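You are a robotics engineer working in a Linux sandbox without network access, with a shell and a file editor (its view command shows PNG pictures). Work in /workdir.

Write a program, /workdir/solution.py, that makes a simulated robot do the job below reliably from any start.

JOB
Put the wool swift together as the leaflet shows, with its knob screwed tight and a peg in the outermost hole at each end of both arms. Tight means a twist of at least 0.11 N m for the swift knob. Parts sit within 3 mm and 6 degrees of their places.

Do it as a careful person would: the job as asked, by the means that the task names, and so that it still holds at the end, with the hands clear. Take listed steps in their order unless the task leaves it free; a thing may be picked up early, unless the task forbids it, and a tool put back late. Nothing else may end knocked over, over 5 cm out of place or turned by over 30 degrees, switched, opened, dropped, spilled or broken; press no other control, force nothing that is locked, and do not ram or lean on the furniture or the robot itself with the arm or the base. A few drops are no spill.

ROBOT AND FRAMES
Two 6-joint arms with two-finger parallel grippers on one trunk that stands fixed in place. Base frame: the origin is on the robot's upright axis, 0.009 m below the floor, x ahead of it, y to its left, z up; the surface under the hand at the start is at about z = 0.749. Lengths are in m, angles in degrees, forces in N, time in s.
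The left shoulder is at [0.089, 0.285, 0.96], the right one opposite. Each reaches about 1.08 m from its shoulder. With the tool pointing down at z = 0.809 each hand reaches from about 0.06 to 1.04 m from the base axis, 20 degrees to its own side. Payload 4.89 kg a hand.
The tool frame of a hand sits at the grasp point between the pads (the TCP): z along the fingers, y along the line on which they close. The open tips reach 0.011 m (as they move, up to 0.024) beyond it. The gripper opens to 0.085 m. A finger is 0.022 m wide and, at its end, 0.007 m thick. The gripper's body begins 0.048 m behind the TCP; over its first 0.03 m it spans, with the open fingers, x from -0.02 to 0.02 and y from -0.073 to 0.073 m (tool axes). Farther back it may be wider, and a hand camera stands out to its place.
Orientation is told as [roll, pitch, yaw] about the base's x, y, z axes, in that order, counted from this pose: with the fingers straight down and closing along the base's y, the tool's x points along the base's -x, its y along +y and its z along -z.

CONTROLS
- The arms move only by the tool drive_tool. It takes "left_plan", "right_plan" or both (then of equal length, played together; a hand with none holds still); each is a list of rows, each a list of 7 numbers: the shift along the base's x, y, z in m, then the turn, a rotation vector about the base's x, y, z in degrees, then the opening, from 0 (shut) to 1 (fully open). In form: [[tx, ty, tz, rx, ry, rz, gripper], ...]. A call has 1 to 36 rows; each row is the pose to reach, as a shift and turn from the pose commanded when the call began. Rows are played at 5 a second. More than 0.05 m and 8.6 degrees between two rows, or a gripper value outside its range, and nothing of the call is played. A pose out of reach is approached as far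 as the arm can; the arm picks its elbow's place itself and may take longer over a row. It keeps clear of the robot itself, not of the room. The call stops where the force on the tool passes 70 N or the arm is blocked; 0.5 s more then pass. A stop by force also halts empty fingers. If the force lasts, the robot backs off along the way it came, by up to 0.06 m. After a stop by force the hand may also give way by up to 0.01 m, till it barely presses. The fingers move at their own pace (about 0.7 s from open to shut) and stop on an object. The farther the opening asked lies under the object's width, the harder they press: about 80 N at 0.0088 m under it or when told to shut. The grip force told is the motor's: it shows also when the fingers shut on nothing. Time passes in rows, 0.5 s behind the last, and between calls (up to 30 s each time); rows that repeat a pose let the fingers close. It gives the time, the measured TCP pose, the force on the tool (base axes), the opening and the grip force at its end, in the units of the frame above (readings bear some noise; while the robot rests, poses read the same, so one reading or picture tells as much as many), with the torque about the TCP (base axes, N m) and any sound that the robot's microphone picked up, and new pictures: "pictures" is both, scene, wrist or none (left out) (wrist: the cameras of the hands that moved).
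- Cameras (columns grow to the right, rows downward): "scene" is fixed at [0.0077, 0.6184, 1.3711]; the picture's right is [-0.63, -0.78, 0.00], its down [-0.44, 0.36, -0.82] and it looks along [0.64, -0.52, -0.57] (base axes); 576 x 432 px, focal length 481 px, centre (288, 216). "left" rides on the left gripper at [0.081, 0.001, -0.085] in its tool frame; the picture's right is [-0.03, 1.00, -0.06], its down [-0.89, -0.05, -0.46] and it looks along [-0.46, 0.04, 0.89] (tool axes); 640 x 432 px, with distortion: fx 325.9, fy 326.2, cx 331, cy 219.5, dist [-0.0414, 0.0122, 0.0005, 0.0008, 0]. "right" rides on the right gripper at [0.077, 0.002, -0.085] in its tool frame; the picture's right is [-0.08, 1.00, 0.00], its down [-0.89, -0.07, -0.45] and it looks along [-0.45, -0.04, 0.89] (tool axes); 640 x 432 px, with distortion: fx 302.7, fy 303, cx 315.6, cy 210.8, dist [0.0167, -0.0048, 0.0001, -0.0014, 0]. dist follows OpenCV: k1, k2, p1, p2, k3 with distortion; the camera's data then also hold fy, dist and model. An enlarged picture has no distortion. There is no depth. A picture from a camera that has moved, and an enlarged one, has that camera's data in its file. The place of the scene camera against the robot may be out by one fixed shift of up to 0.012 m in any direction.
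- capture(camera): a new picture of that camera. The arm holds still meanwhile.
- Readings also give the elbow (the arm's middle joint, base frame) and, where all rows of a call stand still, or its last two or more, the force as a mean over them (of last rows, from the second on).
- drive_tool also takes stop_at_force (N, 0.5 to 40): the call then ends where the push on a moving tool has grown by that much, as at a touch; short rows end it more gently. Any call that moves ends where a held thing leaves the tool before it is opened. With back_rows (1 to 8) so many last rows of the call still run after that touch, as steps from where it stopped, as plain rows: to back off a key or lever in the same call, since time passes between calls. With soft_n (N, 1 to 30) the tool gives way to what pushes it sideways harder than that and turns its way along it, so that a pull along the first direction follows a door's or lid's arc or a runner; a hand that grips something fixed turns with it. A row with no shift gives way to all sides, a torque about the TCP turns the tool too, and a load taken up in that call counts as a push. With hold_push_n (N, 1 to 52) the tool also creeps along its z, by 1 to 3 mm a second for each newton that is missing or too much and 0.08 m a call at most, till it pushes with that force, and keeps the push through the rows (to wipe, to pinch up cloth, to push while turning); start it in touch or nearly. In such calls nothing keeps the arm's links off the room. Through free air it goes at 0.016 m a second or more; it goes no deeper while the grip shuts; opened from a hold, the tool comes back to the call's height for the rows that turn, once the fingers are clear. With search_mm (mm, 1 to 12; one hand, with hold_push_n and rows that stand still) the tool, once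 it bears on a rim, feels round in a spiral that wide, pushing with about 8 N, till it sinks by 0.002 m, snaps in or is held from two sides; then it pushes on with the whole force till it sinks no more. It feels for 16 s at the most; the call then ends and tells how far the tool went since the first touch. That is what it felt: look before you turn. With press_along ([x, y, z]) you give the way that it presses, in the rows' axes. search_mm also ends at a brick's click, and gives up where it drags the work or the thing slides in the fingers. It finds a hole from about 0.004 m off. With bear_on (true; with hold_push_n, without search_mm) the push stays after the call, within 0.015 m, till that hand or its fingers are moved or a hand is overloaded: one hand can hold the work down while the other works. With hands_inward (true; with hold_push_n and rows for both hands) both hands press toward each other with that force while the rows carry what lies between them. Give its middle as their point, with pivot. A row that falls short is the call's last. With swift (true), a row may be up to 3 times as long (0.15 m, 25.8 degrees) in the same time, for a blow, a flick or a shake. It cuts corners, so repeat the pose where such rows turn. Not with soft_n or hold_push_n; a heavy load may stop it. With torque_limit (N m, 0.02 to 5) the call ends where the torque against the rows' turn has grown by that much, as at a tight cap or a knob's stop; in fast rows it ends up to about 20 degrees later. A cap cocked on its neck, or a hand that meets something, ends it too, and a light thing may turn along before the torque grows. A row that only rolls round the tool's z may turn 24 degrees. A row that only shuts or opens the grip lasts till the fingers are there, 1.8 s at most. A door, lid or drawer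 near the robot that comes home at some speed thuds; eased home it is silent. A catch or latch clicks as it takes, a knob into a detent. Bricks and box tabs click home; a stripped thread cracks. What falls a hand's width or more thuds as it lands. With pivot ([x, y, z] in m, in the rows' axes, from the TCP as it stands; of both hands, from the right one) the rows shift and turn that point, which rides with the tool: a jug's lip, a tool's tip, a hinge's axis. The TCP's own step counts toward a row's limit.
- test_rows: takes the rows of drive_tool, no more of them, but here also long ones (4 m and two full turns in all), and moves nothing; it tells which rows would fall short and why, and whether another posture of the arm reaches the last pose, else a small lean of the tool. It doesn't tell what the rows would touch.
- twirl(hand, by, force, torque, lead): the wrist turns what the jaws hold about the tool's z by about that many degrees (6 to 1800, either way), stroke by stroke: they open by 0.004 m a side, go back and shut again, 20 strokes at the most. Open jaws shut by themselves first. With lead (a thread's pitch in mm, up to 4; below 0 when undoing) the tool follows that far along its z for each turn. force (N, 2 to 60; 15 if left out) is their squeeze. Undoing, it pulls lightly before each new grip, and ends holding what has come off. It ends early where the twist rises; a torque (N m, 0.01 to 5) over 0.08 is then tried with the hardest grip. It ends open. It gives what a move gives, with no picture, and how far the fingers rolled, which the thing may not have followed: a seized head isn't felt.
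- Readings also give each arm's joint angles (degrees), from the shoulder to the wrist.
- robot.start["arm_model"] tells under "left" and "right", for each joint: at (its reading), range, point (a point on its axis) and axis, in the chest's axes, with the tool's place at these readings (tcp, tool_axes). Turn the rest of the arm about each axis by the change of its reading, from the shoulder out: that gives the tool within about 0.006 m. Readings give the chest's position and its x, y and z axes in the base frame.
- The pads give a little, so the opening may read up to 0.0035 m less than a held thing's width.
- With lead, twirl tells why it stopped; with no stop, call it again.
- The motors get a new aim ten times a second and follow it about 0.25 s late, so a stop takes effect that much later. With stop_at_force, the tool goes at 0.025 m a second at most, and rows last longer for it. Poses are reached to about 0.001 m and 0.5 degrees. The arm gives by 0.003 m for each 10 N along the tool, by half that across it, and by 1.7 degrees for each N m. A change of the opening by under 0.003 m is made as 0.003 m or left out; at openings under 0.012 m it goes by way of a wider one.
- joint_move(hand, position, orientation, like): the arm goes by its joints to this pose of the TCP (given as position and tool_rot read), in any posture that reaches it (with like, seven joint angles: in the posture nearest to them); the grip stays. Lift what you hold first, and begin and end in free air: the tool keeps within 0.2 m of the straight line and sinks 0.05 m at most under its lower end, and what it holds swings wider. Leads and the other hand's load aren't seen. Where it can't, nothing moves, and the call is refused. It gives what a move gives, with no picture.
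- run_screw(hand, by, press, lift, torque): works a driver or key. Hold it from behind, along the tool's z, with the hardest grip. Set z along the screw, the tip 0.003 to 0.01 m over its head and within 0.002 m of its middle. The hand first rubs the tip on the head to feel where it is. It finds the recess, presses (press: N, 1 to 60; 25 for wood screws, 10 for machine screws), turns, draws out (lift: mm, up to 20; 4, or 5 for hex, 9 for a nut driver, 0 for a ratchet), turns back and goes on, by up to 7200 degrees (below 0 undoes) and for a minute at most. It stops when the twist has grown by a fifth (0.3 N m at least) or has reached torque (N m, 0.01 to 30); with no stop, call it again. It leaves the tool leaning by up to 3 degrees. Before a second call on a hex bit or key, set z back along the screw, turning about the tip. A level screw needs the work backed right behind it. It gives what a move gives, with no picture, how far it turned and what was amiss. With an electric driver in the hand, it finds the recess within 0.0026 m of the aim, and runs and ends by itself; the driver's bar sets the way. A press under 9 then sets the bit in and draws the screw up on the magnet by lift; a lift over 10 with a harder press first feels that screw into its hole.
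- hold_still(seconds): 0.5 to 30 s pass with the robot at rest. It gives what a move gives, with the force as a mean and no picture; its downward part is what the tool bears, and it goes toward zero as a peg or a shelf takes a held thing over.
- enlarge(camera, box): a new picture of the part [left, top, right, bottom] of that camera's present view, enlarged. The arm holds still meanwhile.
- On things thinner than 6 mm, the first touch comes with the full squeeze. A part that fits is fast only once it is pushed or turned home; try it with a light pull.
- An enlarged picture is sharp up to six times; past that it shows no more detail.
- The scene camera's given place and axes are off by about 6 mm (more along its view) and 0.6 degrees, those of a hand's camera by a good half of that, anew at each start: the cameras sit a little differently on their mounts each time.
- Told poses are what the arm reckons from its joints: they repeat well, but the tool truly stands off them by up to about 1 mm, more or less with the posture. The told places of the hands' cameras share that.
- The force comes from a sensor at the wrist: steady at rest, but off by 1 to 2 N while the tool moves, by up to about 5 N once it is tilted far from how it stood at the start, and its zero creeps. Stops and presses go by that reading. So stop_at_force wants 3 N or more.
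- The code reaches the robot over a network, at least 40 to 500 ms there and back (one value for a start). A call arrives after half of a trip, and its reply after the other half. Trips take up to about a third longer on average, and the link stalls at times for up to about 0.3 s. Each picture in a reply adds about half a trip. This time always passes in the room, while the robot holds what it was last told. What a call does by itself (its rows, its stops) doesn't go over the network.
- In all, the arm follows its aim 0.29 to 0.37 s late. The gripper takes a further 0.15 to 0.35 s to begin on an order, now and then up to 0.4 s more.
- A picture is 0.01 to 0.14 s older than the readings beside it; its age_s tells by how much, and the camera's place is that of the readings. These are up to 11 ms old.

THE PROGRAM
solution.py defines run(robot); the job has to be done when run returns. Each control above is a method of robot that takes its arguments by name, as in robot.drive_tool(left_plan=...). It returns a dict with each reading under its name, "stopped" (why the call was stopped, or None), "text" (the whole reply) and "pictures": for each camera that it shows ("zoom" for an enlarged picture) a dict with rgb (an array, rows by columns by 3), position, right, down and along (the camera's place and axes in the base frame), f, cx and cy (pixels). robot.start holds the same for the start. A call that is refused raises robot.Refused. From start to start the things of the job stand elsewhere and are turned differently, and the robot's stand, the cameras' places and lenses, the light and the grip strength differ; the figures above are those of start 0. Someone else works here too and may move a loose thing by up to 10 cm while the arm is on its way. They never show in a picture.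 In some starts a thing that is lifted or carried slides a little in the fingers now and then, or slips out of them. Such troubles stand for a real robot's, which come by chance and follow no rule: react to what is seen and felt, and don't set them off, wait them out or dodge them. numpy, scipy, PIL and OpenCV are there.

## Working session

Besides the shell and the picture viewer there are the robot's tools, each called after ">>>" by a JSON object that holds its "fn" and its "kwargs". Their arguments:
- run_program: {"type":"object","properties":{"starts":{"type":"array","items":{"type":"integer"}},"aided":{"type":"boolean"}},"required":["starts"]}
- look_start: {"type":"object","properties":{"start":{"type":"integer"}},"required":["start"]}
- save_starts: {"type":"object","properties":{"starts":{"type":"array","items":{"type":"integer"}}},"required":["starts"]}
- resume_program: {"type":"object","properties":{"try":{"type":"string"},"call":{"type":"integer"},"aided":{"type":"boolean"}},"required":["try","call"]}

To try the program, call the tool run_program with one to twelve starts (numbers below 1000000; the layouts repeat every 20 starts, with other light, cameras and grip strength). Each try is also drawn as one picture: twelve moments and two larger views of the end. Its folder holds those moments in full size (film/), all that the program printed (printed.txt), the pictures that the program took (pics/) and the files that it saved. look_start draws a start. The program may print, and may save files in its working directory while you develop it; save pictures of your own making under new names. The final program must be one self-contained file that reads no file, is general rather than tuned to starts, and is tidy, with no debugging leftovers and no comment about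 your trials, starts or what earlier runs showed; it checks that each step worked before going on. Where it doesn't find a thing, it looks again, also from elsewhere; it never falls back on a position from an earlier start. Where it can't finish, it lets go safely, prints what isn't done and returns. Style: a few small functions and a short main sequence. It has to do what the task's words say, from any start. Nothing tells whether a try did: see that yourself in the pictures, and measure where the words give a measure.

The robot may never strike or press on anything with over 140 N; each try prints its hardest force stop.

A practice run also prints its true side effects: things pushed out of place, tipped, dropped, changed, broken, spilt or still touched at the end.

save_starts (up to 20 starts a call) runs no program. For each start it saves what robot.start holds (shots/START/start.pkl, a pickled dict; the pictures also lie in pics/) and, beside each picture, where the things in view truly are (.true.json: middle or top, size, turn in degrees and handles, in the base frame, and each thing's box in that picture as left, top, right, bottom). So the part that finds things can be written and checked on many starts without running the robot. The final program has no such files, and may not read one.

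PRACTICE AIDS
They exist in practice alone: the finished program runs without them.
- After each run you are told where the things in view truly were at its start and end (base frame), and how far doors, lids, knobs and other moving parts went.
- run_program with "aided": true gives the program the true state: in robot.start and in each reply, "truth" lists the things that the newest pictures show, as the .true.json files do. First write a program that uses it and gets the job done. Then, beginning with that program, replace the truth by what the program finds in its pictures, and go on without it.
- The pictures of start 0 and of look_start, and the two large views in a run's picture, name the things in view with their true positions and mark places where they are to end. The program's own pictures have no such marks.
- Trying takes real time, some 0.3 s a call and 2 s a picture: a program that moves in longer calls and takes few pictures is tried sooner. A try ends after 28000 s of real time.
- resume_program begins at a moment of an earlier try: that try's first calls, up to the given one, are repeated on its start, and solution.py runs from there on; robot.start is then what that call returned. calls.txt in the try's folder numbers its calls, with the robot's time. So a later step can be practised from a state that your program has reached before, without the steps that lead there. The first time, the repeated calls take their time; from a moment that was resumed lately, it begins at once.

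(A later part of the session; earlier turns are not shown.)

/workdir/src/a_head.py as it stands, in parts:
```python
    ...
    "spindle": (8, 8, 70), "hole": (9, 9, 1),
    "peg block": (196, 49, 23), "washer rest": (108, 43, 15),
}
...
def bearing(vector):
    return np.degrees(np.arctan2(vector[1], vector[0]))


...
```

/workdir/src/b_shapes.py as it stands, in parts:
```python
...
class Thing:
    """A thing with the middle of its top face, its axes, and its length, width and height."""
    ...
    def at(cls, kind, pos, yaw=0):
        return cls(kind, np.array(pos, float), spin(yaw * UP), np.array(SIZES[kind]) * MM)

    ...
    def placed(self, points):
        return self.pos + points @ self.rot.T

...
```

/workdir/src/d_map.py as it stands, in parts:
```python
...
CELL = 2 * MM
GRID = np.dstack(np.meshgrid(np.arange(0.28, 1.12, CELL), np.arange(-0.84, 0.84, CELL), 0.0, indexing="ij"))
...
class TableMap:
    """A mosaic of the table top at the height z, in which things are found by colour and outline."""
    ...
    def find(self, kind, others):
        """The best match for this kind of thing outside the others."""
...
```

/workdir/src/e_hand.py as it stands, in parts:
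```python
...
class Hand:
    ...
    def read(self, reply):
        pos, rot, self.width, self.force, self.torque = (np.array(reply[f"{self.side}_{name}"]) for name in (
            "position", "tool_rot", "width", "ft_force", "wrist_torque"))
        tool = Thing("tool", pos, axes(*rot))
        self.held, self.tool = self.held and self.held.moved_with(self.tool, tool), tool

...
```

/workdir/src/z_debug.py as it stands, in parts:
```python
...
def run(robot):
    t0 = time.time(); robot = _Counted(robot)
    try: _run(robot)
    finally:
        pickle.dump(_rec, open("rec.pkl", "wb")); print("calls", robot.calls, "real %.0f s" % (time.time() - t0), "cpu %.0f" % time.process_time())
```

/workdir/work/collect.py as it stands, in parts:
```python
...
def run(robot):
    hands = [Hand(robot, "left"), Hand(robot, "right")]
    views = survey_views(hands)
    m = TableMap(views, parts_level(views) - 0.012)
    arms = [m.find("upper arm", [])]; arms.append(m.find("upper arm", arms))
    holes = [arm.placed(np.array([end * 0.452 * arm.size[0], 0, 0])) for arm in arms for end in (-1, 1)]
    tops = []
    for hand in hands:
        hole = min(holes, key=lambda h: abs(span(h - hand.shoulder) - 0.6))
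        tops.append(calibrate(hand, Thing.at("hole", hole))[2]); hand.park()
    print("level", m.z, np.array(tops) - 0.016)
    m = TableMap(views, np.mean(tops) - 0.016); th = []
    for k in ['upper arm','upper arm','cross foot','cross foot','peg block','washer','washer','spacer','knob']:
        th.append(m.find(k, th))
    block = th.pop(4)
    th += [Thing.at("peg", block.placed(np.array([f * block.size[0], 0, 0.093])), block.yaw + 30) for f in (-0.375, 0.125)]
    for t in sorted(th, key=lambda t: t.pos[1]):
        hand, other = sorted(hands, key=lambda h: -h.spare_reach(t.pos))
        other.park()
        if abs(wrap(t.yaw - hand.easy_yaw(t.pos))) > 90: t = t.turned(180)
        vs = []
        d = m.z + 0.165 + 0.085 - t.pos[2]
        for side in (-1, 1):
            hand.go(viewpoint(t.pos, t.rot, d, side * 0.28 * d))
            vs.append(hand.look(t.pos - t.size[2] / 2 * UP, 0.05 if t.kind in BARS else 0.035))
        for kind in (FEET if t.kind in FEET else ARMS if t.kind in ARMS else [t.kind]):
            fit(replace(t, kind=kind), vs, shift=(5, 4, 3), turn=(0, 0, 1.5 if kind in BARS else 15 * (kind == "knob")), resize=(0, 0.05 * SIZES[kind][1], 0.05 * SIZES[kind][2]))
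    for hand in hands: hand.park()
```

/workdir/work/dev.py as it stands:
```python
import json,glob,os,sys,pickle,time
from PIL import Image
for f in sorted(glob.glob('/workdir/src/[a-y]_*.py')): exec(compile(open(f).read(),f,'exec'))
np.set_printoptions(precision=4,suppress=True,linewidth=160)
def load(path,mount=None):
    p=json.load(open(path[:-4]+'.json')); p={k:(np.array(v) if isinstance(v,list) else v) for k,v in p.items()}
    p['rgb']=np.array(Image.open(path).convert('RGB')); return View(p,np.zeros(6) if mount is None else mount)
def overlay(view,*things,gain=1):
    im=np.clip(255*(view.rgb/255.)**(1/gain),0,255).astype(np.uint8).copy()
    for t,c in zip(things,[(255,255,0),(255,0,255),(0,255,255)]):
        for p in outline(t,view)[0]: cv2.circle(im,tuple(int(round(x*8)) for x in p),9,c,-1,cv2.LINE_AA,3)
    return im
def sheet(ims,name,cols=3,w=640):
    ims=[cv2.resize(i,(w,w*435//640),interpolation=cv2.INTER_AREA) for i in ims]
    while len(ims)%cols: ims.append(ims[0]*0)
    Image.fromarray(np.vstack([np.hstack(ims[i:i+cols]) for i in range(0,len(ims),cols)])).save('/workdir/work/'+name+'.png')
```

```bash
cd /workdir && cat >> work/dev.py <<'E'
class Rec:
    def __init__(s,run):
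        s.run=glob.glob('/workdir/runs/'+run)[0] if not run.startswith('/') else run
        s.r=pickle.load(open(s.run+'/rec.pkl','rb')); s.idx={}
        for f in sorted(glob.glob(s.run+'/pics/*.json')):
            if f.endswith('true.json'): continue
            j=json.load(open(f)); s.idx[s.key(j)]=f[:-5]+'.png'
    def key(s,j): return tuple(np.round([*j['position'],*j['along'],j['cx'],j['cy'],j.get('age_s',0)],4))
    def view(s,m):
        v=load(s.idx[s.key(m[0])],m[1].copy()); v.rgb=v.rgb[:m[2]]; return v
    def fit(s,i):
        g,vs,kw,t,q,who=s.r['fits'][i]; return Thing(*g),[s.view(m) for m in vs],kw,Thing(*t),q
    def survey(s,i=-1):
        vs,z=s.r['surveys'][i]; return [s.view(m) for m in vs],z
def label(im,t): cv2.putText(im,t,(8,30),0,0.9,(0,255,255),2); return im
E
cat > work/show.py <<'E'
exec(open('/workdir/work/dev.py').read())
ims=[]; cols=int(os.environ.get('C',4)); w=int(os.environ.get('W',480))
for a in sys.argv[1:]:
    if '_' in a: R=Rec(a); continue
    g,vs,kw,t,q=R.fit(int(a))
    if os.environ.get('REFIT'): t,q=fit(g,vs,**kw)
    ims+=[label(overlay(v,*([] if os.environ.get('RAW') else [t]),gain=1.4),'%s %s %.2f'%(a,t.kind,q)) for v in vs]
sheet(ims,'o',cols,w)
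E
grep -E "FIT|CAL" runs/014_start0/log.txt; ls runs/014_start0/pics | wc -l; python3 work/show.py 014_start0 $(seq 16 29) 
```

```text
  FIT 0 hole n=1 q=1.00 [0.521  0.0389 0.764 ] d [-0.4  2.   0. ] r [0. 0. 0.] size [9.  8.4 1. ]
  FIT 1 hole n=1 q=1.00 [0.5225 0.0408 0.7639] d [1.3 2.4 0. ] r [0. 0. 0.] size [9.  8.5 1. ]
  FIT 2 hole n=1 q=1.00 [0.5243 0.0374 0.7606] d [ 0.6 -1.1  0. ] r [0. 0. 0.] size [9.  8.6 1. ]
  FIT 3 hole n=1 q=1.00 [0.5263 0.0392 0.7627] d [ 1.6 -0.3  0. ] r [0. 0. 0.] size [9.  8.5 1. ]
  FIT 4 hole n=1 q=1.00 [0.5251 0.0419 0.7626] d [-0.6  1.5  0. ] r [0. 0. 0.] size [9.  8.5 1. ]
  FIT 5 hole n=1 q=1.00 [0.5262 0.0419 0.7648] d [-0.   0.6  0. ] r [0. 0. 0.] size [9.  8.5 1. ]
  FIT 6 hole n=1 q=1.00 [0.5257 0.0413 0.765 ] d [-0.6 -0.2  0. ] r [0. 0. 0.] size [9.  8.5 1. ]
  FIT 7 hole n=1 q=1.00 [0.5261 0.0419 0.7648] d [-0.2  0.3  0. ] r [0. 0. 0.] size [9.  8.5 1. ]
CAL left [-0.4466  4.4674 -1.7406 -0.1557  0.373   0.4222] [0.5263 0.0416 0.7648]
  FIT 8 hole n=1 q=1.00 [0.473 0.046 0.764] d [2.9 7.5 0. ] r [0. 0. 0.] size [9.  8.4 1. ]
  FIT 9 hole n=1 q=1.00 [0.4721 0.0495 0.7647] d [-0.2  5.1  0. ] r [0. 0. 0.] size [9.  8.3 1. ]
  FIT 10 hole n=1 q=1.00 [0.4751 0.0416 0.7571] d [ 0.9 -3.   0. ] r [0. 0. 0.] size [9.  8.6 1. ]
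  FIT 11 hole n=1 q=1.00 [0.4725 0.047  0.7623] d [-3.3  1.7  0. ] r [0. 0. 0.] size [9.  8.5 1. ]
  FIT 12 hole n=1 q=1.00 [0.4736 0.0452 0.7626] d [0.4 0.9 0. ] r [0. 0. 0.] size [9.  8.5 1. ]
  FIT 13 hole n=1 q=1.00 [0.4737 0.0446 0.7642] d [-0.1 -0.   0. ] r [0. 0. 0.] size [9.  8.5 1. ]
  FIT 14 hole n=1 q=1.00 [0.4737 0.0446 0.7641] d [-0.1  0.   0. ] r [0. 0. 0.] size [9.  8.5 1. ]
  FIT 15 hole n=1 q=1.00 [0.4738 0.0445 0.7641] d [ 0.  -0.1  0. ] r [0. 0. 0.] size [9.  8.5 1. ]
CAL right [-1.9381  0.3229 -7.8307 -0.2531  0.1031 -0.3295] [0.4738 0.0446 0.7641]
  FIT 16 spindle foot n=2 q=0.54 [ 0.5187 -0.2346  0.7685] d [-0.5  1.4  0.1] r [ 0.  0. -0.] size [260.1  42.9  19.7]
  FIT 17 cross foot n=2 q=0.99 [ 0.5184 -0.2338  0.7685] d [-1.4  1.4  0.1] r [ 0.  0. -0.] size [260.1  42.9  19.7]
  FIT 18 peg n=2 q=0.65 [ 0.7852 -0.2025  0.8639] d [-3.3  4.1 -0.5] r [0. 0. 0.] size [12.  12.5 90.1]
  FIT 19 peg n=2 q=0.69 [ 0.7415 -0.1147  0.8636] d [-0.   1.9 -0.8] r [0. 0. 0.] size [12.  12.5 91.9]
  FIT 20 knob n=2 q=0.66 [ 0.4476 -0.0241  0.7706] d [ 0.6 -0.1  0.2] r [ 0.   0.  -0.7] size [33.  33.6 21.8]
  FIT 21 spindle foot n=2 q=0.82 [0.6878 0.099  0.7692] d [-0.2  1.1  0.8] r [ 0.  0. -0.] size [260.1  42.9  19.6]
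  FIT 22 cross foot n=2 q=0.56 [0.6885 0.0986 0.7692] d [0.6 1.1 0.8] r [ 0.  0. -0.] size [260.1  42.9  19.6]
  FIT 23 lower arm n=2 q=0.47 [0.4314 0.224  0.7691] d [0.6 1.4 4.6] r [0.  0.  0.1] size [415.   33.3  15.5]
  FIT 24 upper arm n=2 q=0.99 [0.4312 0.2249 0.7643] d [-0.3  1.5 -0.1] r [0.  0.  0.1] size [415.   31.3  15.7]
  FIT 25 lower arm n=2 q=0.90 [0.5182 0.2277 0.7652] d [-1.4  1.6  0.8] r [0.  0.  0.2] size [415.   31.2  15.8]
  FIT 26 upper arm n=2 q=0.53 [0.5181 0.2284 0.7604] d [-2.2  1.6 -4. ] r [0.  0.  0.1] size [415.   29.2  16. ]
  FIT 27 spacer n=2 q=0.81 [0.5653 0.2927 0.7829] d [-0.8  0.7  1.4] r [0. 0. 0.] size [38.  39.1 33.7]
  FIT 28 washer n=2 q=0.18 [0.7194 0.4112 0.7494] d [ 4.2 -4.8 -4.1] r [0. 0. 0.] size [31.  34.2  5.1]
  FIT 29 washer n=2 q=0.15 [0.6767 0.4517 0.7495] d [ 5.6 -4.3 -4. ] r [0. 0. 0.] size [31.  34.1  5.1]
102
```

View /workdir/work/o.png

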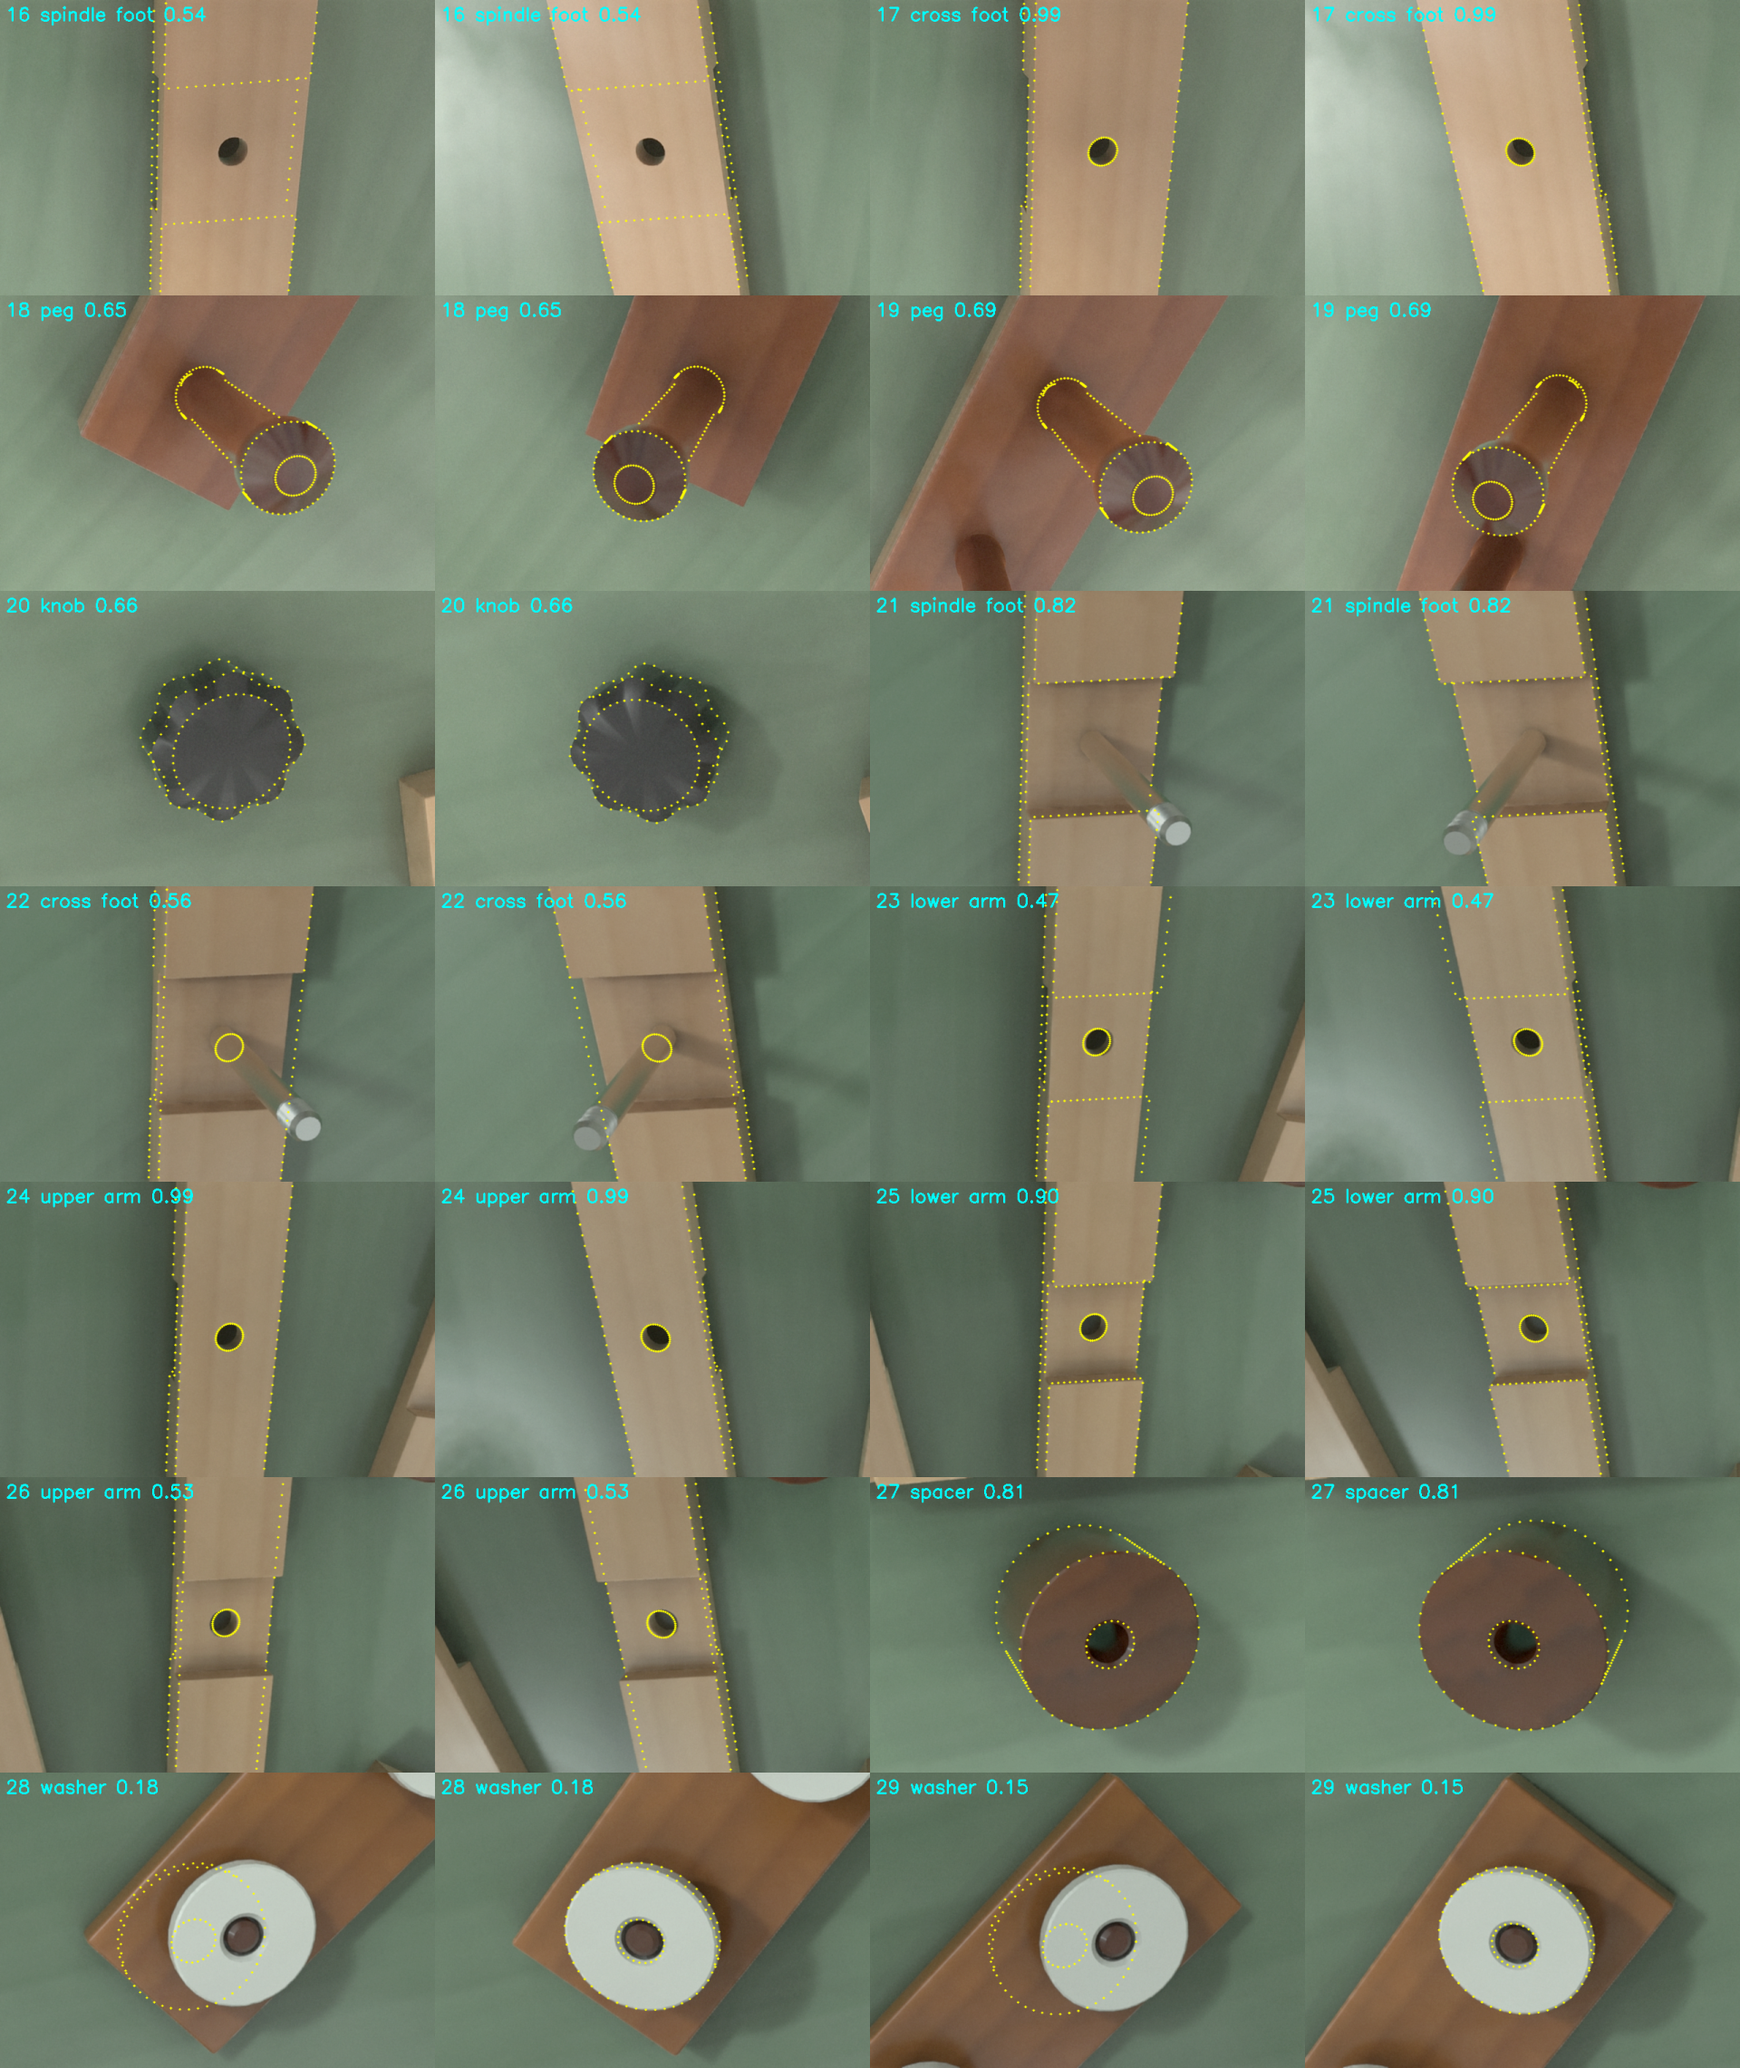

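```bash
cd /workdir && sed -i "s/        th.append(m.find(k, th))/        th.append(m.find(k, th).raised(0.015 * (k == 'washer')))/" work/collect.py && cat src/[a-e]_*.py work/collect.py src/z_debug.py > solution.py
```

```text
(no output)
```

>>> {"fn": "run_program", "kwargs": {"starts": [21,22,23,24,25,26,27,28,29,30], "aided": true}}

```text
start 21: the program ran to its end; ended at 208 s after 108 calls; force stops 0; side effects: none; picture: runs/015_start21/film.png
truly, at the start (base frame, m): 
truly, at the end (base frame, m): 
level 0.744 [0.7463 0.7462]
calls 108 real 172 s cpu 24

start 22: the program ran to its end; ended at 203 s after 108 calls; force stops 0; side effects: none; picture: runs/015_start22/film.png
truly, at the start (base frame, m): 
truly, at the end (base frame, m): 
level 0.748 [0.7485 0.7482]
calls 108 real 167 s cpu 24

start 23: the program ran to its end; ended at 187 s after 108 calls; force stops 0; side effects: none; picture: runs/015_start23/film.png
truly, at the start (base frame, m): 
truly, at the end (base frame, m): 
level 0.744 [0.7441 0.7428]
calls 108 real 147 s cpu 23

start 24: the program ran to its end; ended at 180 s after 108 calls; force stops 0; side effects: none; picture: runs/015_start24/film.png
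truly, at the start (base frame, m): 
truly, at the end (base frame, m): 
level 0.732 [0.7339 0.7346]
calls 108 real 162 s cpu 23

start 25: the program ran to its end; ended at 178 s after 109 calls; force stops 0; side effects: none; picture: runs/015_start25/film.png
truly, at the start (base frame, m): 
truly, at the end (base frame, m): 
level 0.732 [0.7329 0.7332]
calls 109 real 144 s cpu 22

start 26: the program ran to its end; ended at 192 s after 108 calls; force stops 0; side effects: none; picture: runs/015_start26/film.png
truly, at the start (base frame, m): 
truly, at the end (base frame, m): 
level 0.744 [0.7429 0.743 ]
calls 108 real 154 s cpu 22

start 27: the program ran to its end; ended at 176 s after 108 calls; force stops 0; side effects: none; picture: runs/015_start27/film.png
truly, at the start (base frame, m): 
truly, at the end (base frame, m): 
level 0.736 [0.7422 0.7426]
calls 108 real 152 s cpu 20

start 28: the program ran to its end; ended at 176 s after 108 calls; force stops 0; side effects: none; picture: runs/015_start28/film.png
truly, at the start (base frame, m): 
truly, at the end (base frame, m): 
level 0.74 [0.7386 0.7386]
calls 108 real 149 s cpu 22

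start 29: the program ran to its end; ended at 241 s after 108 calls; force stops 0; side effects: none; picture: runs/015_start29/film.png
truly, at the start (base frame, m): 
truly, at the end (base frame, m): 
level 0.728 [0.732  0.7312]
calls 108 real 178 s cpu 24

start 30: the program ran to its end; ended at 187 s after 109 calls; force stops 0; side effects: none; picture: runs/015_start30/film.png
truly, at the start (base frame, m): 
truly, at the end (base frame, m): 
level 0.728 [0.7317 0.7322]
calls 109 real 144 s cpu 23
```

>>> {"fn": "run_program", "kwargs": {"starts": [31,32,33,34,35,36,37,38,39], "aided": true}}

```text
start 31: the program ran to its end; ended at 183 s after 109 calls; force stops 0; side effects: none; picture: runs/016_start31/film.png
truly, at the start (base frame, m): 
truly, at the end (base frame, m): 
level 0.744 [0.7482 0.7478]
calls 109 real 164 s cpu 23

start 32: the program ran to its end; ended at 173 s after 108 calls; force stops 0; side effects: none; picture: runs/016_start32/film.png
truly, at the start (base frame, m): 
truly, at the end (base frame, m): 
level 0.74 [0.741  0.7416]
calls 108 real 156 s cpu 22

start 33: the program ran to its end; ended at 230 s after 109 calls; force stops 0; side effects: none; picture: runs/016_start33/film.png
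truly, at the start (base frame, m): 
truly, at the end (base frame, m): 
level 0.728 [0.7315 0.7308]
calls 109 real 163 s cpu 21

start 34: the program ran to its end; ended at 200 s after 109 calls; force stops 0; side effects: none; picture: runs/016_start34/film.png
truly, at the start (base frame, m): 
truly, at the end (base frame, m): 
level 0.732 [0.7304 0.73  ]
calls 109 real 166 s cpu 23

start 35: the program ran to its end; ended at 174 s after 108 calls; force stops 0; side effects: none; picture: runs/016_start35/film.png
truly, at the start (base frame, m): 
truly, at the end (base frame, m): 
level 0.744 [0.7474 0.7471]
calls 108 real 165 s cpu 25

start 36: the program ran to its end; ended at 174 s after 108 calls; force stops 0; side effects: none; picture: runs/016_start36/film.png
truly, at the start (base frame, m): 
truly, at the end (base frame, m): 
level 0.756 [0.7475 0.7479]
calls 108 real 150 s cpu 22

start 37: the program ran to its end; ended at 188 s after 109 calls; force stops 0; side effects: none; picture: runs/016_start37/film.png
truly, at the start (base frame, m): 
truly, at the end (base frame, m): 
level 0.744 [0.7402 0.7405]
calls 109 real 163 s cpu 24

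start 38: the program ran to its end; ended at 185 s after 108 calls; force stops 0; side effects: none; picture: runs/016_start38/film.png
truly, at the start (base frame, m): 
truly, at the end (base frame, m): 
level 0.744 [0.748  0.7475]
calls 108 real 159 s cpu 23

start 39: the program ran to its end; ended at 176 s after 109 calls; force stops 0; side effects: none; picture: runs/016_start39/film.png
truly, at the start (base frame, m): 
truly, at the end (base frame, m): 
level 0.736 [0.7401 0.74  ]
calls 109 real 148 s cpu 23
```

```bash
cd /workdir && cat > work/qs.py <<'E'
exec(open('/workdir/work/dev.py').read())
for run in sorted(sum([glob.glob('/workdir/runs/'+a) for a in sys.argv[1:]],[])):
    r=pickle.load(open(run+'/rec.pkl','rb'))['fits']
    print(run.split('/')[-1],'cal %.2f'%min(f[4] for f in r if f[0][0]=='hole'),' '.join('%d:%s%.2f'%(i,''.join(w[0] for w in f[0][0].split()) if ' ' in f[0][0] else f[0][0][:3],f[4]) for i,f in enumerate(r) if f[0][0]!='hole').replace('0.','.'))
E
python3 work/qs.py '01[56]_*'
cat > work/t5.py <<'E'
exec(open('/workdir/work/dev.py').read())
def drawmap(m,th):
    im=np.dstack([m.layers['wood']*200,(m.inland>0)*40,m.inland*0]).astype(np.uint8).copy(); im[m.inland==0]=0
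    for c in np.round((m.busy-GRID[0,0])/CELL).astype(int): im[c[0]:c[0]+2,c[1]:c[1]+2,1:]=130
    for t in th:
        c=t.placed(np.array([[-1,-1,0],[1,-1,0],[1,1,0],[-1,1,0]])*t.size/2); c=((c-GRID[0,0])/CELL)[:,1::-1]
        cv2.polylines(im,[np.round(c).astype(np.int32)],True,{'knob':(0,0,255),'spacer':(0,255,0),'peg block':(255,0,255)}.get(t.kind,(255,255,0)),2)
    return cv2.resize(im[::-1,::-1],None,fx=0.55,fy=0.55,interpolation=cv2.INTER_AREA)
def one(run):
    vs,z=Rec(run).survey(); m=TableMap(vs,z); th=[]; out=[]
    for k in ['upper arm','upper arm','cross foot','cross foot','peg block','washer','washer','spacer','knob']:
        t=m.find(k,th); th.append(t); out.append('%s %.2f/%.0f'%(k[:2],t.score,t.size[0]*1000))
        if len(th)==7: d=th[5].pos-th[6].pos; th.append(Thing.at('washer rest',(th[5].pos+th[6].pos)/2,bearing(d)))
    nxt=['%.2f'%m.find(k,th).score for k in ('peg block','washer','spacer','knob')]
    print(run[-2:],' '.join(out),'next',*nxt,len(m.busy),flush=True)
    return drawmap(m,th)
if __name__=='__main__':
    from multiprocessing import Pool
    cv2.setNumThreads(1)
    with Pool(2) as p: ims=p.map(one,sorted(glob.glob('/workdir/runs/01[456]_*')),1)
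    Image.fromarray(np.vstack([np.hstack(ims[i:i+4]) for i in range(0,20,4)])).save('work/o.png')
E
OMP_NUM_THREADS=1 python3 work/t5.py
```

```text
015_start21 cal 0.98 16:spa.73 17:peg.63 18:sf.52 19:cf.83 20:peg.64 21:sf.84 22:cf.54 23:la.79 24:ua.58 25:la.51 26:ua.81 27:was.86 28:was.84 29:kno.69
015_start22 cal 0.94 16:peg.41 17:sf.52 18:cf.81 19:peg.49 20:spa.65 21:sf.85 22:cf.46 23:kno.49 24:la.52 25:ua.82 26:la.75 27:ua.56 28:was.84 29:was.85
015_start23 cal 1.00 16:peg.76 17:peg.75 18:spa.87 19:sf.55 20:cf.94 21:sf.86 22:cf.53 23:kno.76 24:la.55 25:ua.96 26:la.83 27:ua.56 28:was.74 29:was.74
015_start24 cal 0.96 16:peg.79 17:sf.53 18:cf.87 19:peg.79 20:kno.63 21:sf.83 22:cf.50 23:spa.79 24:la.53 25:ua.90 26:was.80 27:la.80 28:ua.55 29:was.74
015_start25 cal 0.81 16:peg.74 17:peg.72 18:kno.61 19:sf.57 20:cf.99 21:spa.96 22:sf.74 23:cf.54 24:was.96 25:la.81 26:ua.45 27:la.50 28:ua.99 29:was.93
015_start26 cal 0.94 16:peg.71 17:peg.75 18:kno.53 19:sf.54 20:cf.92 21:sf.82 22:cf.56 23:spa.65 24:la.52 25:ua.94 26:la.81 27:ua.55 28:was.73 29:was.74
015_start27 cal 0.98 16:peg.74 17:peg.73 18:sf.55 19:cf.95 20:spa.63 21:sf.83 22:cf.45 23:la.53 24:ua.89 25:kno.63 26:la.79 27:ua.53 28:was.76 29:was.77
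015_start28 cal 0.98 16:peg.74 17:spa.85 18:peg.76 19:sf.55 20:cf.99 21:la.91 22:ua.53 23:kno.57 24:sf.83 25:cf.54 26:la.51 27:ua.98 28:was.94 29:was.95
015_start29 cal 0.94 16:peg.59 17:sf.54 18:cf.79 19:kno.58 20:peg.72 21:spa.71 22:sf.84 23:cf.53 24:la.78 25:ua.58 26:la.53 27:ua.81 28:was.78 29:was.80
015_start30 cal 0.94 16:peg.62 17:peg.71 18:kno.76 19:sf.52 20:cf.84 21:sf.81 22:cf.53 23:spa.55 24:la.78 25:ua.56 26:la.50 27:ua.82 28:was.79 29:was.80
016_start31 cal 0.98 16:peg.62 17:peg.71 18:sf.55 19:cf.83 20:spa.85 21:kno.67 22:sf.84 23:cf.36 24:la.77 25:ua.54 26:la.51 27:ua.76 28:was.74 29:was.81
016_start32 cal 0.90 16:peg.76 17:peg.76 18:spa.94 19:sf.56 20:cf.99 21:sf.83 22:cf.55 23:kno.65 24:la.90 25:ua.61 26:la.46 27:ua.99 28:was.94 29:was.95
016_start33 cal 0.98 16:peg.71 17:peg.68 18:sf.55 19:cf.99 20:sf.84 21:cf.55 22:kno.58 23:spa.86 24:la.44 25:ua.99 26:la.84 27:ua.54 28:was.89 29:was.93
016_start34 cal 0.96 16:peg.76 17:peg.76 18:sf.53 19:cf.99 20:spa.85 21:sf.85 22:cf.54 23:la.48 24:ua.99 25:la.81 26:ua.57 27:kno.63 28:was.92 29:was.94
016_start35 cal 1.00 16:peg.75 17:peg.68 18:sf.53 19:cf.84 20:kno.58 21:spa.72 22:sf.76 23:cf.54 24:la.79 25:ua.54 26:la.51 27:ua.87 28:was.82 29:was.79
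016_start36 cal 0.96 16:peg.77 17:peg.74 18:sf.56 19:cf.92 20:spa.74 21:kno.37 22:sf.86 23:cf.51 24:la.78 25:ua.53 26:la.54 27:ua.91 28:was.75 29:was.77
016_start37 cal 0.96 16:peg.61 17:peg.64 18:sf.53 19:cf.80 20:kno.70 21:spa.70 22:sf.82 23:cf.50 24:la.53 25:ua.76 26:la.76 27:ua.57 28:was.81 29:was.81
016_start38 cal 0.96 16:peg.53 17:peg.63 18:kno.35 19:sf.54 20:cf.71 21:spa.66 22:sf.71 23:cf.54 24:la.73 25:ua.53 26:la.51 27:ua.76 28:was.82 29:was.81
016_start39 cal 0.96 16:peg.74 17:peg.75 18:kno.69 19:sf.58 20:cf.99 21:sf.84 22:cf.53 23:la.81 24:ua.54 25:spa.89 26:la.46 27:ua.99 28:was.97 29:was.96
t0 up 1.25/415 up 1.26/415 cr 1.27/260 cr 1.25/260 pe 1.09/204 wa 1.19/31 wa 1.11/31 sp 0.67/38 kn 0.68/33 next 0.63 0.43 0.29 0.36 17480
21 up 1.21/456 up 1.14/456 cr 1.22/286 cr 1.07/286 pe 0.94/223 wa 1.20/31 wa 1.05/31 sp 0.61/38 kn 0.71/33 next 0.81 0.50 0.31 0.54 18321
23 up 1.28/423 up 1.27/423 cr 1.28/265 cr 1.23/265 pe 0.96/204 wa 1.45/31 wa 1.43/31 sp 0.87/38 kn 0.77/33 next 0.75 0.57 0.34 0.52 18152
22 up 0.96/456 up 0.99/456 cr 1.11/286 cr 0.96/286 pe 0.93/223 wa 0.83/31 wa 0.73/31 sp 0.44/38 kn 0.56/33 next 0.66 0.41 0.40 0.47 18911
25 up 1.27/398 up 1.28/398 cr 1.29/245 cr 1.25/245 pe 1.10/192 wa 1.17/31 wa 1.13/31 sp 0.75/38 kn 0.66/33 next 0.67 0.44 0.28 0.38 16588
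24 up 1.19/432 up 1.22/432 cr 1.23/275 cr 1.09/275 pe 1.09/216 wa 1.01/31 wa 1.11/31 sp 0.73/38 kn 0.58/33 next 0.65 0.46 0.25 0.44 17712
27 up 1.15/432 up 1.15/432 cr 1.17/270 cr 0.96/270 pe 0.92/212 wa 1.55/31 wa 1.40/31 sp 0.83/38 kn 0.93/33 next 0.80 0.46 0.62 0.47 14095
26 up 1.23/432 up 1.23/432 cr 1.25/270 cr 1.19/270 pe 0.94/212 wa 0.86/31 wa 0.78/31 sp 0.52/38 kn 0.70/33 next 0.61 0.43 0.29 0.56 16250
28 up 1.27/407 up 1.24/407 cr 1.27/255 cr 1.26/260 pe 1.04/200 wa 1.04/31 wa 1.03/31 sp 0.66/38 kn 0.97/33 next 0.78 0.37 0.27 0.41 16615
29 up 1.15/440 up 1.07/440 cr 1.05/275 cr 1.01/280 pe 0.93/216 wa 0.95/31 wa 0.92/31 sp 0.61/38 kn 0.65/33 next 0.83 0.49 0.37 0.54 18687
30 up 1.22/440 up 1.22/440 cr 1.15/275 cr 1.05/275 pe 0.94/216 wa 0.79/31 wa 0.83/31 sp 0.49/38 kn 0.62/33 next 0.81 0.45 0.41 0.45 17683
31 up 1.19/440 up 1.22/440 cr 1.21/275 cr 0.95/275 pe 0.93/216 wa 1.34/31 wa 1.27/31 sp 0.86/38 kn 0.93/33 next 0.87 0.51 0.28 0.50 18031
32 up 1.27/398 up 1.26/398 cr 1.29/245 cr 1.27/245 pe 1.15/192 wa 0.88/31 wa 0.95/31 sp 0.73/38 kn 0.62/33 next 0.61 0.42 0.37 0.48 16939
33 up 1.27/415 up 1.27/415 cr 1.26/260 cr 1.25/260 pe 1.02/204 wa 0.90/31 wa 0.82/31 sp 0.75/38 kn 0.73/33 next 0.73 0.40 0.30 0.46 14465
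34 up 1.26/398 up 1.27/398 cr 1.27/250 cr 1.29/250 pe 1.23/196 wa 1.13/31 wa 0.96/31 sp 0.74/38 kn 0.68/33 next 0.54 0.38 0.33 0.45 17646
35 up 1.21/440 up 1.17/440 cr 1.15/280 cr 1.00/280 pe 0.94/216 wa 0.89/31 wa 0.82/31 sp 0.68/38 kn 0.58/33 next 0.78 0.41 0.37 0.53 21124
36 up 1.26/423 up 1.26/423 cr 1.26/265 cr 1.20/270 pe 1.17/208 wa 1.18/31 wa 1.17/31 sp 0.81/38 kn 0.65/33 next 0.59 0.44 0.35 0.40 17288
37 up 1.17/448 up 1.20/448 cr 1.12/280 cr 0.96/280 pe 0.94/223 wa 1.48/31 wa 1.55/31 sp 0.77/38 kn 0.65/33 next 0.61 0.49 0.46 0.53 19161
38 up 1.15/456 up 1.19/456 cr 1.20/286 cr 1.13/286 pe 0.93/220 wa 1.09/31 wa 1.12/31 sp 0.61/38 kn 0.59/33 next 0.71 0.52 0.34 0.49 18714
39 up 1.28/407 up 1.26/407 cr 1.27/255 cr 1.20/255 pe 1.16/200 wa 1.35/31 wa 1.32/31 sp 0.71/38 kn 0.70/33 next 0.77 0.49 0.34 0.31 18007
```

View /workdir/work/o.png

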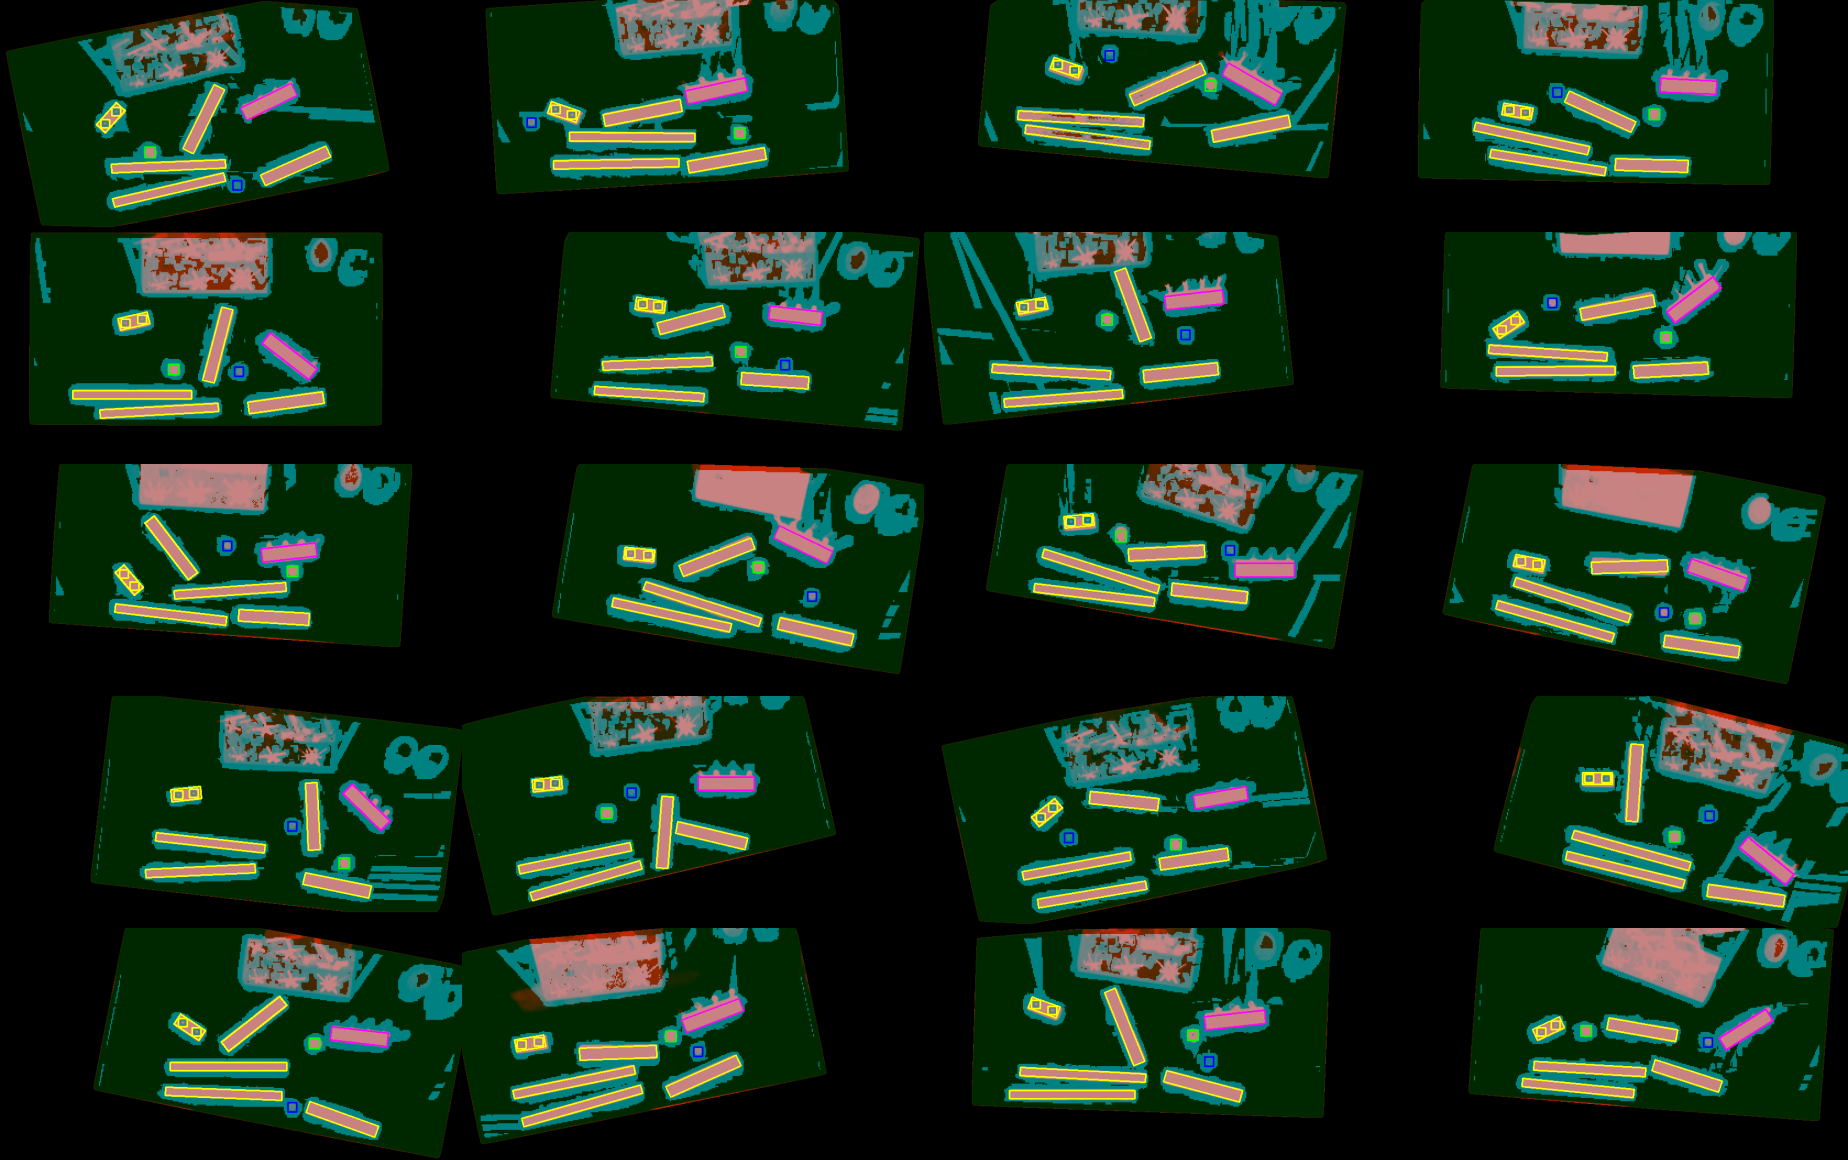

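```bash
cd /workdir && python3 - <<'E'
exec(open('/workdir/work/dev.py').read())
rows=[]
for run in sorted(glob.glob('/workdir/runs/01[56]_*')):
    R=pickle.load(open(run+'/rec.pkl','rb')); r=R['fits']; z=R['surveys'][-1][1]
    b=lambda k:max((f for f in r if f[0][0]==k),key=lambda f:f[4])[3]
    rows.append((b('upper arm')[3][0],run[-2:]+' L%.0f '%(b('upper arm')[3][0]*1000)+'hole %.1f '%(np.median([f[3][3][1] for f in r if f[0][0]=='hole'])*1000)+' | '.join('%s %.1f %.1f %.1f'%(k[:2],*(b(k)[3][1:]*1000),(b(k)[1][2]-z)*1000) for k in ('upper arm','cross foot','spacer','washer','knob','peg'))))
for _,t in sorted(rows): print(t)
E
python3 work/show.py 015_start22 16 19 23 20 016_start36 21 016_start38 18 16 22
```

```text
25 L398 hole 8.3 up 29.6 15.2 15.6 | cr 40.8 19.3 20.7 | sp 37.0 32.2 34.9 | wa 29.7 4.9 20.6 | kn 31.9 21.8 22.6 | pe 11.8 89.9 111.0
32 L398 hole 8.3 up 29.6 15.1 15.2 | cr 40.8 18.9 19.9 | sp 37.2 32.3 32.5 | wa 29.7 4.9 20.3 | kn 32.1 21.5 22.0 | pe 11.8 88.9 110.1
34 L398 hole 8.3 up 30.2 15.3 16.0 | cr 41.6 19.2 19.5 | sp 37.8 32.9 33.4 | wa 30.3 5.0 21.0 | kn 32.6 21.7 22.1 | pe 12.1 89.8 111.8
28 L407 hole 8.4 up 30.5 15.5 15.4 | cr 41.9 19.5 20.0 | sp 38.2 33.1 33.3 | wa 30.5 5.0 20.9 | kn 32.7 21.9 21.9 | pe 12.2 91.1 112.5
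39 L407 hole 8.3 up 30.4 15.5 15.9 | cr 41.8 19.2 19.5 | sp 38.0 32.8 33.8 | wa 30.6 5.0 20.1 | kn 32.7 21.7 22.2 | pe 12.1 90.9 112.3
33 L415 hole 8.5 up 31.1 15.7 15.9 | cr 42.9 19.3 19.8 | sp 38.8 33.6 34.8 | wa 31.1 5.0 21.7 | kn 33.4 21.7 22.7 | pe 12.5 92.4 114.3
23 L423 hole 8.7 up 31.7 16.0 16.8 | cr 43.9 19.8 19.1 | sp 39.7 34.6 33.4 | wa 32.0 5.0 21.4 | kn 34.4 21.8 23.0 | pe 12.9 94.3 115.9
36 L423 hole 8.7 up 32.2 16.0 14.9 | cr 44.3 19.7 20.3 | sp 40.2 34.5 34.9 | wa 32.3 5.0 20.3 | kn 33.7 21.7 22.7 | pe 13.1 93.1 118.1
24 L432 hole 8.8 up 32.5 16.2 16.0 | cr 44.8 20.2 21.1 | sp 40.7 34.9 34.7 | wa 32.7 5.0 20.3 | kn 35.0 21.9 23.2 | pe 13.2 95.5 120.2
26 L432 hole 8.8 up 32.4 16.2 16.6 | cr 44.6 19.9 20.9 | sp 40.5 34.4 35.2 | wa 32.5 5.0 21.4 | kn 34.8 22.0 22.8 | pe 13.1 95.4 119.1
27 L432 hole 8.8 up 32.1 16.0 15.6 | cr 44.4 20.1 19.7 | sp 40.4 34.7 33.9 | wa 32.3 5.0 20.9 | kn 34.7 22.2 21.2 | pe 13.1 95.0 118.0
29 L440 hole 9.0 up 33.2 16.4 15.7 | cr 45.8 20.3 19.7 | sp 41.4 33.7 34.8 | wa 33.3 5.1 21.8 | kn 35.6 22.2 21.8 | pe 13.5 96.3 119.9
30 L440 hole 9.0 up 33.1 16.4 15.9 | cr 45.5 20.2 21.5 | sp 40.8 33.1 35.2 | wa 33.2 5.1 21.5 | kn 35.5 22.4 23.2 | pe 13.4 96.3 121.5
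31 L440 hole 9.0 up 33.0 16.4 16.3 | cr 45.5 20.6 20.2 | sp 41.2 35.3 35.8 | wa 33.1 5.0 21.9 | kn 35.6 22.1 22.6 | pe 13.5 94.2 120.3
35 L440 hole 8.9 up 33.1 16.3 15.8 | cr 45.5 20.4 20.3 | sp 41.3 34.7 34.9 | wa 33.1 5.0 21.4 | kn 35.5 22.3 22.4 | pe 13.4 96.8 120.7
37 L448 hole 9.1 up 33.6 16.3 15.7 | cr 46.4 20.4 20.4 | sp 42.0 33.2 35.0 | wa 33.7 5.1 21.2 | kn 36.3 22.3 22.7 | pe 13.6 91.9 115.7
21 L456 hole 9.3 up 34.0 16.6 15.9 | cr 47.0 20.6 20.6 | sp 42.7 33.6 36.1 | wa 34.2 5.1 21.1 | kn 36.8 22.4 22.6 | pe 13.8 93.7 117.2
22 L456 hole 9.3 up 34.4 16.4 15.5 | cr 47.6 20.7 19.5 | sp 42.9 33.0 36.2 | wa 34.6 5.1 20.6 | kn 36.7 22.2 22.8 | pe 13.5 94.8 116.7
38 L456 hole 9.2 up 34.1 16.6 16.4 | cr 47.1 20.6 20.0 | sp 42.7 33.1 35.9 | wa 34.2 5.1 22.0 | kn 36.3 22.0 23.0 | pe 13.8 93.1 117.2
```

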